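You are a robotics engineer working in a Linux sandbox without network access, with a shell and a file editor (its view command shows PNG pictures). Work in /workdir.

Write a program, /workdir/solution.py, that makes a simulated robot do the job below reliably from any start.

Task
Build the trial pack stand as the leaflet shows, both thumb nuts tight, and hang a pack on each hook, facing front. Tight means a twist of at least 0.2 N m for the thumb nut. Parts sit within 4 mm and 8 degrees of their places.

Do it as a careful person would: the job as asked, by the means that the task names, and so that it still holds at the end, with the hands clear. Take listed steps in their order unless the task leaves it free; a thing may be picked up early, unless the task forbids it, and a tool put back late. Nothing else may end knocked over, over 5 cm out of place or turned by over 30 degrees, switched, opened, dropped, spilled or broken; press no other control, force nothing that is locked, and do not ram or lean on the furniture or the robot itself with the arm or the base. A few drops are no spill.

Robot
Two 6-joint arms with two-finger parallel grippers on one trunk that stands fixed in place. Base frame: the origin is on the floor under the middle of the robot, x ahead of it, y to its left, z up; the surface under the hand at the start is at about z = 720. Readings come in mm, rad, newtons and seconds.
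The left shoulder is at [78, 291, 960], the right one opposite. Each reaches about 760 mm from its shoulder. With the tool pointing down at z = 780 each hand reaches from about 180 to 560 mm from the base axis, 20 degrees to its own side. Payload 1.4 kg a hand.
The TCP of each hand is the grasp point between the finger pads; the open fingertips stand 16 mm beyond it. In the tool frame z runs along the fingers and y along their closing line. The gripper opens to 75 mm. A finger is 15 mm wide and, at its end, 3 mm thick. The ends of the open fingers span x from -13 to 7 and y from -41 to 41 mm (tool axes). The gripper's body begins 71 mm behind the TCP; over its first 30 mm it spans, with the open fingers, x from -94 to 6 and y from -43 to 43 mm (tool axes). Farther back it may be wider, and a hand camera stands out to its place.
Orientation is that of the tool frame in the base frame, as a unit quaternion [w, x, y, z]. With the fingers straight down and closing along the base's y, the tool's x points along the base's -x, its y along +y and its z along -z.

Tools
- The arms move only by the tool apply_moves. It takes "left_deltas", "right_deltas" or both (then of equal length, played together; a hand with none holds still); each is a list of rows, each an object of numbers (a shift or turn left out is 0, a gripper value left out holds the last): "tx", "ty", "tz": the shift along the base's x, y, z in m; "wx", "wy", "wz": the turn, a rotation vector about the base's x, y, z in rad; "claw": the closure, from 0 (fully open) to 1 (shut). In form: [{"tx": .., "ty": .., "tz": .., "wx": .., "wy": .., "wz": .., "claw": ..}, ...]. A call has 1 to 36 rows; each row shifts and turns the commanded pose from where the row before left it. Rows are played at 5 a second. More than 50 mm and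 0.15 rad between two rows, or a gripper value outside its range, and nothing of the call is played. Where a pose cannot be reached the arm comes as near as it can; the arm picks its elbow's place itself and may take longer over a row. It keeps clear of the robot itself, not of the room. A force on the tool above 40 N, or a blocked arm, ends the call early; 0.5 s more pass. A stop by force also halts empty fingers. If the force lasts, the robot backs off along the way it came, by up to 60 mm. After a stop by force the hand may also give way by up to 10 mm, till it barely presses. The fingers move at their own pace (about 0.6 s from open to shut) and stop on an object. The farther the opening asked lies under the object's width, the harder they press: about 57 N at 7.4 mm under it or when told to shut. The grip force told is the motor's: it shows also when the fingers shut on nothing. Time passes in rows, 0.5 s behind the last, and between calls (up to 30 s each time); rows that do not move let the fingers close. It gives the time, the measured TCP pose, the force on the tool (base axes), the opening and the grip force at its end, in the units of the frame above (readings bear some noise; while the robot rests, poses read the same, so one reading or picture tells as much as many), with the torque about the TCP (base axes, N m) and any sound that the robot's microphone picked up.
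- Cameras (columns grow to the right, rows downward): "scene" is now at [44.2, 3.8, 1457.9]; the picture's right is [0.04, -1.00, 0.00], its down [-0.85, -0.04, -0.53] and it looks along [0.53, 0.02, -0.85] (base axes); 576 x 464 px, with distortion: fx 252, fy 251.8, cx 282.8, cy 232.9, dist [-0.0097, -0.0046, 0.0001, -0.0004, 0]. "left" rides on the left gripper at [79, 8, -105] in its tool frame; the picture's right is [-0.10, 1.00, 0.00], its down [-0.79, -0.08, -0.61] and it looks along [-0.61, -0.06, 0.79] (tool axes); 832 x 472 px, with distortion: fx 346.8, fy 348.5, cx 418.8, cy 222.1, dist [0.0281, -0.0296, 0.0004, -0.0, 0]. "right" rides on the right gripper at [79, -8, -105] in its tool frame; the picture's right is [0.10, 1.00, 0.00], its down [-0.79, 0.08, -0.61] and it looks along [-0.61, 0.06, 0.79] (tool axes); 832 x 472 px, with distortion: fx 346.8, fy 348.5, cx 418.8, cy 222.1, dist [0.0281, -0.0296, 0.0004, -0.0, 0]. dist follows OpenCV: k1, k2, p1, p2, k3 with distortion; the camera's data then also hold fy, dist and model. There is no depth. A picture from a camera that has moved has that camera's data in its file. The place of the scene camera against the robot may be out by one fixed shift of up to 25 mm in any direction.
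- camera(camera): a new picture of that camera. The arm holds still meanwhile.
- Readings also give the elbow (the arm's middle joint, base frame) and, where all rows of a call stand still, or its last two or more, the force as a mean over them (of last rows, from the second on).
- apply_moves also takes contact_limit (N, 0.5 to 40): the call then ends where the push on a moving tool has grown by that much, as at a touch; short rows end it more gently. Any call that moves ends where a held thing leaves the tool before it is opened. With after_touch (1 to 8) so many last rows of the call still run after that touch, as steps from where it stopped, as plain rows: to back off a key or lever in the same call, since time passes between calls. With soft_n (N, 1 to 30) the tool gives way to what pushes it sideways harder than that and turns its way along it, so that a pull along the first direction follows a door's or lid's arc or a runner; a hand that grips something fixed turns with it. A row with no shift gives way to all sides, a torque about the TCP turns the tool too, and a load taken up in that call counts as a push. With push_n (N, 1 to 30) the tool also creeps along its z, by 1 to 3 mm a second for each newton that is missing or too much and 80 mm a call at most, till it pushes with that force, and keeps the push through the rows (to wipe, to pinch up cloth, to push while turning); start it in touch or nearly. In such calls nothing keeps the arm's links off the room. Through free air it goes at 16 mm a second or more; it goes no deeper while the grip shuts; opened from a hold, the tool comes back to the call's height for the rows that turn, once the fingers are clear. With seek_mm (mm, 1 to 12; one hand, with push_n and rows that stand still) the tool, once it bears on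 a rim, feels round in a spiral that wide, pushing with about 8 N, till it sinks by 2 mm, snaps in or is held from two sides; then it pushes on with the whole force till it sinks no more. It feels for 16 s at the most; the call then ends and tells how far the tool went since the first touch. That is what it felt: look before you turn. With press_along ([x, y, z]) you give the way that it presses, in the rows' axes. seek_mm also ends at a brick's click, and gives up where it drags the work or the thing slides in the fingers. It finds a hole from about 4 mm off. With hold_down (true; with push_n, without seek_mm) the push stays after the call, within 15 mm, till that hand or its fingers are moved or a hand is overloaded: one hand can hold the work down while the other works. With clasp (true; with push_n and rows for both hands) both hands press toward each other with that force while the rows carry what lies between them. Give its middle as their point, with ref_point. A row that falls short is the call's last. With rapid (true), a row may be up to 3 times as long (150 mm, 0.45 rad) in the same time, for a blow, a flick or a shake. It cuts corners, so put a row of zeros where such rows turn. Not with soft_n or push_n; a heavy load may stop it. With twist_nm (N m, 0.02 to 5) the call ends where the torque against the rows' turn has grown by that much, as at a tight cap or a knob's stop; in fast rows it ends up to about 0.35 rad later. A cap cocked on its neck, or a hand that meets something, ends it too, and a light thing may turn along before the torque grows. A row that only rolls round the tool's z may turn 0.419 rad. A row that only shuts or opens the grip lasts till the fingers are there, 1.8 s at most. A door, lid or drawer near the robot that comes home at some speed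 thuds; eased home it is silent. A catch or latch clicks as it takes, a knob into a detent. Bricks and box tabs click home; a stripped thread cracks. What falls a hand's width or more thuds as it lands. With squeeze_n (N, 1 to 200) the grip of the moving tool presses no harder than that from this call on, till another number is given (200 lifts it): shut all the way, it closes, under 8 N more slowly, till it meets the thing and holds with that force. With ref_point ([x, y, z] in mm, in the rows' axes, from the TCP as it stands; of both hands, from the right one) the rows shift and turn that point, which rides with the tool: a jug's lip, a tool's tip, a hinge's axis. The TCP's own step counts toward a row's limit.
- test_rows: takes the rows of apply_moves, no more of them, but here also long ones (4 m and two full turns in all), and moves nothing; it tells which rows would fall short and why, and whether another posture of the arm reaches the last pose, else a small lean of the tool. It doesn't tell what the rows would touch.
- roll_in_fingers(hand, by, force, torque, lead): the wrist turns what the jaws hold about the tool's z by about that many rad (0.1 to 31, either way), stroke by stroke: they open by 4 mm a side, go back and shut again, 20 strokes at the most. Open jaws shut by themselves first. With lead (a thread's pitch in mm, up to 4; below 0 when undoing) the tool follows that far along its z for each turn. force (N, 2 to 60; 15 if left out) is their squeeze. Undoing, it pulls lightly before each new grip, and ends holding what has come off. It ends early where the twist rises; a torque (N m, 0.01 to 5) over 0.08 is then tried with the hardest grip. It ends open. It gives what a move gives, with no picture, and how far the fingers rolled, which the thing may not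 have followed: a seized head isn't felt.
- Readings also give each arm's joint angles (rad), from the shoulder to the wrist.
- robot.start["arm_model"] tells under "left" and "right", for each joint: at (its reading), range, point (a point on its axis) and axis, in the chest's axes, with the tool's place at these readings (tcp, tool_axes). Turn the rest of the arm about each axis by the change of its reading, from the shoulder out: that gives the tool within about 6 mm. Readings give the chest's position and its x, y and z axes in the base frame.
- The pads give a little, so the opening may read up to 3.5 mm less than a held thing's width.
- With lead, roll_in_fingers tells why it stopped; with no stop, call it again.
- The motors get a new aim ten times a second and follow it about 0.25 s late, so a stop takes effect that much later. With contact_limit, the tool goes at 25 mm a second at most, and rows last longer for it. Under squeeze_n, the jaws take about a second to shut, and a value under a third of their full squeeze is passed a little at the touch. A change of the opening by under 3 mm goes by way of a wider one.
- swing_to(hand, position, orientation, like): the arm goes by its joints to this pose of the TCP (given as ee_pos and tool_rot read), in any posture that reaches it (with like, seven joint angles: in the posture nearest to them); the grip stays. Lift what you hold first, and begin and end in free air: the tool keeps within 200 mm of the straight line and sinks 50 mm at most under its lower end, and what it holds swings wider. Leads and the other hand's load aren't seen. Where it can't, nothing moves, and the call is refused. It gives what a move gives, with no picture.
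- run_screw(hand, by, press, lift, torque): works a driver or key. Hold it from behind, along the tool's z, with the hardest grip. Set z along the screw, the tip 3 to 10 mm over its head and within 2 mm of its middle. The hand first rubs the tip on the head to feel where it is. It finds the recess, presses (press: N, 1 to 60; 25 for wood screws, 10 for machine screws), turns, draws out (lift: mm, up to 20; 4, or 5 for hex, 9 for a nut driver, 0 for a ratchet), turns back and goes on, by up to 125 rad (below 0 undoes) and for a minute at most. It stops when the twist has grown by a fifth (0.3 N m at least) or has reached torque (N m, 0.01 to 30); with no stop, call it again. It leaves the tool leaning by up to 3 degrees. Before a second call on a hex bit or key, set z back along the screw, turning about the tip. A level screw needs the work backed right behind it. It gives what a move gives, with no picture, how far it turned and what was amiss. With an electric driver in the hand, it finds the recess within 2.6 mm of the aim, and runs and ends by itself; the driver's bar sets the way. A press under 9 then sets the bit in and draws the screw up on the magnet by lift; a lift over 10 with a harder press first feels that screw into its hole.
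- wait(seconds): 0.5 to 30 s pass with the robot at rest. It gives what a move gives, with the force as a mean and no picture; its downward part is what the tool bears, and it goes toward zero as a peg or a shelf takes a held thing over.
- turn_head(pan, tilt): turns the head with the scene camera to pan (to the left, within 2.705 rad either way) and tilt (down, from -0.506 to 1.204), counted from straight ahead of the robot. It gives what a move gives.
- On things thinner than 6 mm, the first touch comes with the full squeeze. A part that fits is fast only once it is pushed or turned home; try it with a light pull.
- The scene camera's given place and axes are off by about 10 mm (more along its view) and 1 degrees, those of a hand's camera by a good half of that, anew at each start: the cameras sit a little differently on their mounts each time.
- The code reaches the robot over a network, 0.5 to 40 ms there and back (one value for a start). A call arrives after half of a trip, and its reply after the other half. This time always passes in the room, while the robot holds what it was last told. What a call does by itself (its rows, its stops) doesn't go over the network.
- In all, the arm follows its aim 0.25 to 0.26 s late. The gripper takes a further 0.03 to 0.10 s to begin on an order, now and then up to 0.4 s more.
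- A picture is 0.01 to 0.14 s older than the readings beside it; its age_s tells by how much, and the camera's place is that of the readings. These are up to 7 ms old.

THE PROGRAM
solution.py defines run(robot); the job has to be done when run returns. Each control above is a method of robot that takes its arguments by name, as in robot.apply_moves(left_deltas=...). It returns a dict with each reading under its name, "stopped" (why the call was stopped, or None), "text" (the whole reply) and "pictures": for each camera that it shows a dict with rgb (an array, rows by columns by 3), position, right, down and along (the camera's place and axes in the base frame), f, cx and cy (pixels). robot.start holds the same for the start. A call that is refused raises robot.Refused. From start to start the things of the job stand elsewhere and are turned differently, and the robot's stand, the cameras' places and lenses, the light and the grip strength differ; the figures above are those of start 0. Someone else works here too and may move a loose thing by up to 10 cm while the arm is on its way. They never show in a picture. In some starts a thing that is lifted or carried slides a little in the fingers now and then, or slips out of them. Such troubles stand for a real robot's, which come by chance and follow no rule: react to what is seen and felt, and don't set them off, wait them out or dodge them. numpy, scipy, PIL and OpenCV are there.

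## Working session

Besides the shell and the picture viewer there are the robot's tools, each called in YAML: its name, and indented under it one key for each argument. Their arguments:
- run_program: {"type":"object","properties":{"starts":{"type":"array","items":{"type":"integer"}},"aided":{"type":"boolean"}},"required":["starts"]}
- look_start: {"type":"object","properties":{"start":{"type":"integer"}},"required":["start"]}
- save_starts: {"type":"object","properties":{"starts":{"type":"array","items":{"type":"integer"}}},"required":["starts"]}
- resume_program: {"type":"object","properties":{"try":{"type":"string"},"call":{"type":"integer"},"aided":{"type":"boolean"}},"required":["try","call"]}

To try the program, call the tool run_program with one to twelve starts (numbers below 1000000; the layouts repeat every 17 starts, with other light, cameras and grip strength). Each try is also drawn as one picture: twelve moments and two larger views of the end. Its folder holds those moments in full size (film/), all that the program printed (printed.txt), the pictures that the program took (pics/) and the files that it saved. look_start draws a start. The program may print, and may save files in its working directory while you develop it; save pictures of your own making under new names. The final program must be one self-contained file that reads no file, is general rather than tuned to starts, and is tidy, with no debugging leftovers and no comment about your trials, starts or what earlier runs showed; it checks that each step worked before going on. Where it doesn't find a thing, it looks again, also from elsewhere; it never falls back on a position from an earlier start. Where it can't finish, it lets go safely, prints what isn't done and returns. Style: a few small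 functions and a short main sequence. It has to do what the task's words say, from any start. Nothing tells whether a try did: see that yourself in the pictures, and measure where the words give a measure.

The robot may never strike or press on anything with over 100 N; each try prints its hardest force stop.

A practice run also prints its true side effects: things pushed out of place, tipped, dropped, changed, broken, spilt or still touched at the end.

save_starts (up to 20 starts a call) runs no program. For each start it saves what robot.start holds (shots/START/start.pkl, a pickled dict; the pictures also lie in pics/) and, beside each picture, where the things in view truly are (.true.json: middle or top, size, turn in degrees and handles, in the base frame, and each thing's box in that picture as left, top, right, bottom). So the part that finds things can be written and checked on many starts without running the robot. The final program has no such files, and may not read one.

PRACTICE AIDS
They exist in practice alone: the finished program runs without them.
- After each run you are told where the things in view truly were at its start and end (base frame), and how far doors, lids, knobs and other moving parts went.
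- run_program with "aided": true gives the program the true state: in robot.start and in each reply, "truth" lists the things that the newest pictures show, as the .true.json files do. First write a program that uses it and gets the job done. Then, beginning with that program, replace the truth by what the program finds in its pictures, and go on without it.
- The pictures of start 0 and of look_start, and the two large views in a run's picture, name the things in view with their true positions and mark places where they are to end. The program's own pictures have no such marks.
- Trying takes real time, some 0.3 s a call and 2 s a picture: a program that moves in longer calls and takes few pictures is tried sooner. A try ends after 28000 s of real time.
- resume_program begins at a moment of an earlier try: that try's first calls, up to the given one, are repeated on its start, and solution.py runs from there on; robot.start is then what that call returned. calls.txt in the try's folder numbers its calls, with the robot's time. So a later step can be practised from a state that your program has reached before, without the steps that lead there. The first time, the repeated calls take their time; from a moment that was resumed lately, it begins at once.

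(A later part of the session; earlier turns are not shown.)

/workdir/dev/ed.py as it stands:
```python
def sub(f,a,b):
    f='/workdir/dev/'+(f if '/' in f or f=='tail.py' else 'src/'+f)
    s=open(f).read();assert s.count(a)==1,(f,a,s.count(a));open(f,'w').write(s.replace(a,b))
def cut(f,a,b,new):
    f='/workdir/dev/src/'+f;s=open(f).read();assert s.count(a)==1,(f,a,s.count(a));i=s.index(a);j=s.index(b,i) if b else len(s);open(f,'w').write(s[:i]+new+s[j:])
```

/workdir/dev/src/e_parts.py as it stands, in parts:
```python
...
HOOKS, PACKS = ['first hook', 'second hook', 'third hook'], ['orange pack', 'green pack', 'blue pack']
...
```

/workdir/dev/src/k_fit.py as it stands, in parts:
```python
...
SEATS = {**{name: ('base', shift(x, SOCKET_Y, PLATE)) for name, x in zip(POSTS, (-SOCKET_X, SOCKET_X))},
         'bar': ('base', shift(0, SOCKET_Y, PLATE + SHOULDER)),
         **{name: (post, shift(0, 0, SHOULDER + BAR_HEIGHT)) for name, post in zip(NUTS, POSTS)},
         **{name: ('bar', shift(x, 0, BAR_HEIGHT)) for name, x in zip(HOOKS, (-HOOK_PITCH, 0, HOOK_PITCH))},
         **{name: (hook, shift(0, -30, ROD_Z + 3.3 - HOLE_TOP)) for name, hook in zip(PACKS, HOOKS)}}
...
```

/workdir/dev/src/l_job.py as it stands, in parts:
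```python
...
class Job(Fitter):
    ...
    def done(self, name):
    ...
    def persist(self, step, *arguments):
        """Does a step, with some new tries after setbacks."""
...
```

```bash
cd /workdir/dev; cat script.py; ls bak; cat mk.sh; wc -l src/*.py; cat tail.py
```

```text
restore(job,'/workdir/runs/058_start78/ck_0645.pkl')
whole(job)
src_045
src_048
src_049
src_051
src_055
src_058
src_0840
src_0940
src_1030
src_1200
src_1300
src_1345
#!/bin/sh
cd /workdir/dev; cat src/*.py tail.py > /workdir/solution.py; python -m py_compile /workdir/solution.py
   118 src/a_geo.py
   255 src/b_shapes.py
   192 src/c_vision.py
   185 src/d_belief.py
   120 src/e_parts.py
   311 src/f_sight.py
   253 src/g_arms.py
   227 src/h_look.py
   248 src/i_plan.py
   176 src/j_hands.py
   316 src/k_fit.py
   142 src/l_job.py
  2543 total
# ======== development tail
import pickle as _pk, time as _tm, os as _os, sys as _sys, traceback as _tb
exec(open('/workdir/dev/dbg.py').read())
np.set_printoptions(precision=1,suppress=True,linewidth=220)
_LOG=open('log.txt','w',buffering=1);_T0=_tm.time()
def log(*a): print(*a,file=_LOG)
class Proxy:
    def __init__(s,r): s.r=r;s.n=0;s.start=r.start;s.Refused=r.Refused;s.truth={};s.last=r.start
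    def __getattr__(s,k):
        f=getattr(s.r,k)
        def g(**kw):
            o=f(**kw);s.n+=1
            if k=='test_rows':
                if 'would meet' in o['text']: log('   TEST',o['text'][:200])
                return o
            if k=='camera':
                if 'truth' in o: s.truth=o['truth']
                s.pic=o['pictures'][kw['camera']];return o
            s.last=o;h='left' if 'left_deltas' in kw or kw.get('hand')=='left' else 'right'
            rows=kw.get(h+'_deltas',[]);d=[sum(r.get(a,0) for r in rows)*(1000 if a[0]=='t' else 57.3) for a in('tx','ty','tz','wx','wy','wz')]
            log(f"    #{s.n} {k[:5]} {h[0]} n{len(rows)} {np.array(d)}",{a:b for a,b in kw.items() if 'deltas' not in a and a!='hand'} or '',o.get(h+'_ee_pos'),'F',o.get(h+'_ft_force'),'w',o.get(h+'_width'),'Tz',o.get(h+'_wrist_torque',[0,0,0])[2],o.get(h+'_grasp_force'),o.get('stopped') or '',*[f'{a}={b}' for a,b in o.items() if 'sound' in a or 'heard' in a])
            return o
        return g
def _wrap(cls,name,show=None):
    f=getattr(cls,name)
    def g(self,*a,**k):
        log(f'{_tm.time()-_T0:.0f}s #{self.robot.n} {name}',*[x if isinstance(x,str) else f'grip(p{x.pitch} w{x.width} b{x.centre[2,3]:.0f})' if isinstance(x,Grip) else x[:3,3] if getattr(x,'shape',0)==(4,4) else '' for x in a])
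        try: r=f(self,*a,**k)
        except Setback as e:
            if not getattr(e,'told',0): log('  !!',name,e);e.told=1
            raise
        if show: log('   ->',show(r))
        return r
    setattr(cls,name,g)
for _c,_ns in ((Arms,'travel'),(Eyes,'examine locate survey take_stock'),(Planner,'plan base_way'),(Fitter,'present watch engage release start_nut'),(Job,'fit recover set_base clear_stand inspect keep_track'),(Hands,'grasp check_load set_down fetch put_aside make_room drag_base let_go')):
    for _n in _ns.split(): _wrap(_c,_n)
_gl=Fitter.glance
def _glance(self,hand,*a,**k): _gl(self,hand,*a,**k);_mate(self,'GLANCE')
Fitter.glance=_glance
def _mate(self,tag):
    m=getattr(self,'_m',None)
    if m: log('  ',tag,self.apart(m),untwist(self.offset(m.name))[3:]/DEG,'sd %.2f'%self.doubt(m)[1],*([terr(self,m.name,m.target)] if tag!=' step' and self.robot.truth else []))
_st=Fitter.steer;_wa=Fitter.watch;_pe=Eyes.peer
def _steer(self,hand,mate,*a,**k): self._m=mate;_st(self,hand,mate,*a,**k);_mate(self,' step')
def _watch(self,hand,mate,*a,**k): self._m=mate;_wa(self,hand,mate,*a,**k)
def _peer(self,hand,point,*a,**k):
    r=_pe(self,hand,point,*a,**k)
    if r is not None:
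        d=point-self.pose(hand+' camera')[:3,3];log('   ray az %.0f el %.0f d %.0f'%(np.arctan2(d[1],d[0])/DEG,np.arcsin(d[2]/norm(d))/DEG,norm(d)))
        if self.held(OTHER[hand]): _mate(self,'WATCH')
    return r
Fitter.steer=_steer;Fitter.watch=_watch;Eyes.peer=_peer
_rs=World.resolve;_tr=World.trials;_T=[]
def _trials(self,*a): _T[:]=_tr(self,*a);return list(_T)
def _resolve(self,name,views,odds):
    r=_rs(self,name,views,odds);T=_T
    log('   RESOLVE',name,len(views),r,*(['%.3f'%T[0][0],apply(T[0][2],KINDS[name].shape.middle),T[0][2][:3,2]*10] if T else []))
    if r and len(views)>1: cmp(self,name)
    return r
World.resolve=_resolve;World.trials=_trials
_ap=Fitter.apart
def _apart(self,m):
    r=_ap(self,m)
    if m.name in NUTS and m.target=='bar': log('   PULLED',r);cmp(self,m.name,'bar')
    return r
Fitter.apart=_apart
_wrap(Fitter,'has_caught',str);_wrap(Fitter,'sink',lambda r:round(r,1));_wrap(Eyes,'spot',str);_wrap(Arms,'glide',lambda r:round(r,2))
_oa=World.observe_all;_SUP={};_ft=World.fitted
def _fitted(self,view,name,*a):
    r=_ft(self,view,name,*a)
    if r[0]: _SUP[name]=r[0].support
    return r
World.fitted=_fitted
def _raw(job,n,view,names):
    pic=dict(job.robot.pic);pic['rgb']=cv2.imencode('.jpg',pic['rgb'],[1,96])[1]
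    _pk.dump(dict(pic=pic,camera=view.camera,names=names,cov=job.cov,slots=job.slots,parts=job.parts,openings=job.openings,truth=job.robot.truth,frames={k:(type(f).__name__,f.__dict__) for k,f in job.frames.items()}),open(f'raw_{n:04d}.pkl','wb'))
def _observe_all(self,view,names):
    n=self.robot.n;_raw(self,n,view,names);_SUP.clear();sc=_oa(self,view,names)
    log(f'   #{n} {view.camera}',' '.join(f"{k.split()[0][:3]}{k.split()[-1][0]}:{'-' if v is None else int(v*100)}" for k,v in sc.items()),*([f"sup{_SUP['base'][0]*100:.0f}"] if 'base' in _SUP else []))
    cv2.imwrite(f'ov_{n:04d}.jpg',overlay(self,view,list(sc),scores=sc)[...,::-1],[1,88])
    return sc
World.observe_all=_observe_all
def checkpoint(job,tag):
    d=dict(job.__dict__);p=d.pop('robot');d['reply']={k:v for k,v in d['reply'].items() if k!='pictures'};d['view']=d['_m']=d['watched']=d['scene']=None
    fr={k:(type(f).__name__,f.__dict__) for k,f in d.pop('frames').items()};gr={h:g.__dict__ for h,g in d.pop('grips').items()}
    _pk.dump((p.n,d,fr,gr),open(f'ck_{p.n:04d}.pkl','wb'));log(f'==== checkpoint {tag} call {p.n}')
def restore(job,f):
    n,d,fr,gr=_pk.load(open(f,'rb'));job.__dict__.update(d);job.robot.n=n;job.frames={}
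    for k,(t,dd) in fr.items(): o=object.__new__(globals()[t]);o.__dict__.update(dd);job.frames[k]=o
    for h,dd in gr.items(): o=object.__new__(Grip);o.__dict__.update(dd);job.grips[h]=o
    job.read(job.robot.start);job.setbacks=0
    job.__dict__.setdefault('lost',set());job.__dict__.setdefault('absences',Counter());job.__dict__.setdefault('mishaps',Counter());job.__dict__.setdefault('touched',set())
    job.facing={**dict.fromkeys(KINDS,0.0),**job.facing}
    job.base_places=[];job.__dict__.setdefault('fallen',set(HOOKS))
    if 'inland' not in d: job.inland=depth_in(job.table)-40
_fi=Job.fit;_rc=Job.recover
def _fit(self,name): checkpoint(self,name);_fi(self,name);cmp(self,name);rel(self,name)
def _recover(self): checkpoint(self,'setback');_rc(self)
Job.fit=_fit;Job.recover=_recover
def rel(job,name): log('REL',name,untwist(job.offset(name))*[1,1,1,57.3,57.3,57.3],'sd',np.sqrt(np.diag(job.relative(name,SEATS[name][0])[1]))*[1,1,1,57.3,57.3,57.3])
def state(job):
    for n in job.parts: T=job.pose(n);log(f'  {n:12s} on {job.frames[n].parent:10s}',apply(T,KINDS[n].shape.middle),round(yaw_of(T),1),'tilt',round(np.degrees(np.arccos(min(1,T[2,2]))),1),n in job.sure)
_run=run
def whole(job,*steps):
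    with suppress(Setback):
        for step in steps: checkpoint(job,step);job.persist(getattr(job,step))
        for name in SEATS:
            if not job.done(name): job.persist(job.fit,name)
        job.persist(job.inspect)
        for name in PACKS:
            if not job.done(name): job.persist(job.fit,name)
        log('FACING',job.facing)
    job.finish()
def run(robot):
    job=Job(Proxy(robot))
    try: exec(open('/workdir/dev/script.py').read(),{**globals(),'job':job,'robot':job.robot})
    except Exception as e: log(_tb.format_exc());print('FAILED',repr(e));checkpoint(job,'failed')
    state(job);print('calls',job.robot.n,'time',round(_tm.time()-_T0))
def cmp(job,*names):
    TN={'stand base':['base'],'parts holder':['holder'],'crossbar':['bar'],'thumb nut':NUTS,'stand post':POSTS,'display hook':HOOKS,'vitamin d pack':PACKS[:1],'probiotic pack':PACKS[1:2],'melatonin pack':PACKS[2:]}
    for n in names:
        T=job.pose(n);m=apply(T,KINDS[n].shape.middle)
        c=[t for t in job.robot.truth if n in TN.get(t['name'],[])]
        if c:
            t=min(c,key=lambda t:norm(m-t['centre']));log('   TRUE',n,t['centre'],t.get('yaw'),t.get('tilt'),'err',m-t['centre'],round(yaw_of(T),1))

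_TN={'stand base':['base'],'parts holder':['holder'],'crossbar':['bar'],'thumb nut':NUTS,'stand post':POSTS,'display hook':HOOKS,'vitamin d pack':PACKS[:1],'probiotic pack':PACKS[1:2],'melatonin pack':PACKS[2:]}
def terr(job,a,b):
    e=[]
    for n in (a,b):
        m=apply(job.pose(n),KINDS[n].shape.middle);c=[t for t in job.robot.truth if n in _TN.get(t['name'],[])]
        if not c: return ''
        e.append(min((m-t['centre'] for t in c),key=norm))
    return 'ERR '+str((e[0]-e[1])@job.pose('base')[:3,:3])
```

```bash
cd /workdir/dev; cp -r src bak/src_060; echo "whole(job,'survey','take_stock','set_base','clear_stand')" > script.py; ./mk.sh; cat src/l_job.py; df -h /workdir | tail -1
```

```text
# ---------------------------------------------------------------- the job

class Job(Fitter):
    """The steps of the leaflet, each checked and, if need be, tried again."""

    def __init__(self, robot):
        super().__init__(robot)
        self.grips, self.watched, self.tight = {}, None, set()
        self.base_places = []

    def set_base(self):
        """Brings the base to where both arms can work on it, after clearing its way."""
        self.find('base')
        for tolerance in (2, 2, 3, 4, 6, 9):
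            self.keep_track()
            now = self.awkwardness(flat(self.pose('base')))
            strokes = self.base_way() if now > tolerance else None
            if strokes is None or now < self.awkwardness(strokes[-1][1][-1]) + tolerance:
                return
            self.clear_way([on_table(place) for _, way in strokes for place in way[1::2]])
            all(self.drag_base(*stroke) for stroke in strokes)
        raise Setback('the base has not got to its place')

    def loose_parts(self):
        return [name for name in SEATS if name in self.parts and self.frames[name].parent in ('table', *SIDE)]

    def keep_track(self):
        """Looks for the loose parts that may not be in their places any more. Tells whether there were any."""
        astray = [name for name in self.loose_parts() if name not in self.sure and not any(map(self.held, SIDE))]
        for name in astray:
            self.attempt(self.find, name)
        return bool(astray)

    def clear_way(self, places):
        """Puts aside what lies where the base is going to pass."""
        self.base_places = places
        room = vacancy([(BASE.shape, place) for place in places])
        for name in self.loose_parts():
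            if on_map(room, apply(self.pose(name), KINDS[name].shape.dots)).min() < 16 or name in map(self.held, SIDE):
                self.put_aside(name)
        self.base_places = []

    def clear_stand(self):
        """Puts aside what the stand would hem in as it grows."""
        self.keep_track()
        now = [(KINDS[name].shape, self.pose(name)) for name in TRAYS] + [(DECK, EYE)] + self.riders('base')
        for name in self.loose_parts():
            if self.hardship(name, now + stand_before(name, self.pose('base'))) > self.hardship(name, now) + 1.5:
                self.attempt(self.put_aside, name)

    def done(self, name):
        if name not in self.parts or self.frames[name].parent != SEATS[name][0]:
            return False
        x, y, z, *angles = untwist(self.offset(name))
        if name in NUTS:
            return name in self.tight
        if name in PACKS:
            return abs(y) < 18 and max(abs(x), abs(z)) < 8 and norm(angles) < 20 * DEG and self.facing[name] > 0
        return -8 < z < 3 and max(abs(x), abs(y)) < (8 if name == 'bar' else 5) and norm(angles) < 8 * DEG

    def fit(self, name):
        self.find('base')
        if self.keep_track():
            self.clear_stand()
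        if name not in map(self.held, SIDE):
            self.find(name)
        if not self.done(name):
            getattr(self, 'fit_' + name.split()[-1])(name)
        if not self.done(name) and not (self.examine(name) and self.done(name)):
            raise Setback(f'the {name} does not sit as it should')

    def recover(self):
        """Gets the hands clear after a setback; a held part is drawn out of its seat but kept."""
        self.watched = None
        for hand in sorted(SIDE, key=lambda hand: bool(self.held(hand))):
            with suppress(Setback):
                name = self.held(hand)
                if name:
                    self.check_load(hand)
                    if norm(self.offset(name)[:3, 3]) < norm(ENTRIES[name][:3, 3]):
                        self.glide(hand, self.tool_for(hand, self.seat(name) @ ENTRIES[name]), leg=12, rounds=1)
            if not self.held(hand):
                if self.clearance(self.bodies(hand), self.pose(hand), self.obstacles(hand)) < 15:
                    self.jaws(hand, min(75, self.openings[hand] + 14), squeeze_n=200)
                    self.withdraw(hand, 40)
                self.give_way(hand)

    def attempt(self, step, *arguments):
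        """Does a step that the job may get on without."""
        try:
            step(*arguments)
        except (Setback, self.robot.Refused):
            self.recover()

    def persist(self, step, *arguments):
        """Does a step, with some new tries after setbacks."""
        for self.setbacks in range(7):
            try:
                return step(*arguments)
            except (Setback, self.robot.Refused) as setback:
                print(f'Setback: {setback}.')
                self.sure -= {'base', *arguments}
                self.recover()
                if isinstance(setback, Hemmed) and self.setbacks:
                    self.attempt(self.make_room, setback.name)
        raise Setback('too many setbacks')

    def inspect(self):
        """Looks at the stand from the front; a pack that does not hang there any more is to be hung anew."""
        stand = self.pose('bar') @ shift(0, -30, -30)
        self.park('right')
        sight = stand[:3, :3] @ (0, 0.85, -0.5)
        seen = self.peer('left', stand[:3, 3], lambda rays: -5 * rays @ sight, backs=(120, 170))
        for name in PACKS:
            if name not in (seen or ()) and not self.examine(name):
                self.lose(name)

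    def finish(self):
        """Empties the hands, gets them clear and tells how things stand."""
        for hand in SIDE:
            with suppress(Setback):
                if self.held(hand):
                    self.persist(self.unload, hand)
            with suppress(Setback):
                self.park(hand)
        left_over = [name for name in SEATS if not self.done(name)]
        print(f'Not done: {", ".join(left_over)}.' if left_over else 'The stand is built and the packs hang on it.')


def run(robot):
    job = Job(robot)
    with suppress(Setback):
        for step in (job.survey, job.take_stock, job.set_base, job.clear_stand):
            job.persist(step)
        for name in SEATS:
            job.persist(job.fit, name)
        job.persist(job.inspect)
        for name in PACKS:
            job.persist(job.fit, name)
    job.finish()


/dev/vda        252G   11G   71G  13% /
```

```bash
cd /workdir/dev; cat > /tmp/e.py <<'E'
from ed import sub, cut
sub('tail.py',"""        for name in SEATS:
            if not job.done(name): job.persist(job.fit,name)
        job.persist(job.inspect)
        for name in PACKS:
            if not job.done(name): job.persist(job.fit,name)""","""        for name in SEATS:
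            if steps or not job.done(name): job.persist(job.fit,name)
        job.persist(job.inspect)
        for name in PACKS:
            job.persist(job.fit,name)""")
E
PYTHONPATH=. python3 /tmp/e.py; ./mk.sh; grep -n "def find" -A32 src/h_look.py
```

```text
182:    def find(self, name):
183-        """Makes sure that a part has been seen from close by."""
184-        if name in self.lost or name not in self.parts or name not in self.sure and not self.examine(name):
185-            self.locate(name)
186-        if self.unread(name):
187-            self.examine(name)
188-        self.heed_face(name)
189-
190-    def survey(self):
191-        """Finds the parts from the head, then checks them, and with them the arms, from the hands."""
192-        for hand in SIDE:
193-            self.calibrate(hand)
194-        self.park(*SIDE)
195-        self.read(self.robot.turn_head(pan=0.0, tilt=1.05))
196-        self.scene = self.picture('scene')
197-        self.put('scene', None, self.scene.told, spread(14, 14, 16, 1, 1, 1))
198-        self.spot(self.scene, 'base')
199-        if self.spot(self.scene, 'holder'):
200-            self.fill_holder()
201-        self.map_room(self.scene)
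202-        for name in ['bar'] + NUTS + PACKS:
203-            self.spot(self.scene, name)
204-        for hand, yaw in product(SIDE, (20, 60)):
205-            self.park(OTHER[hand])
206-            sight = apply(rz(-yaw * SIDE[hand]), (0.65, 0, -0.75))
207-            self.peer(hand, self.pose('base')[:3, 3] if 'base' in self.parts else (450, 0, TABLE),
208-                      lambda rays: -8 * rays @ sight, backs=(150, 210))
209-        self.map_room(self.scene)
210-
211-    def take_stock(self):
212-        """Has every part seen from close by, and gives each hand the nut on its own side."""
213-        self.find('holder')
214-        if POSTS[0] not in self.frames:
```

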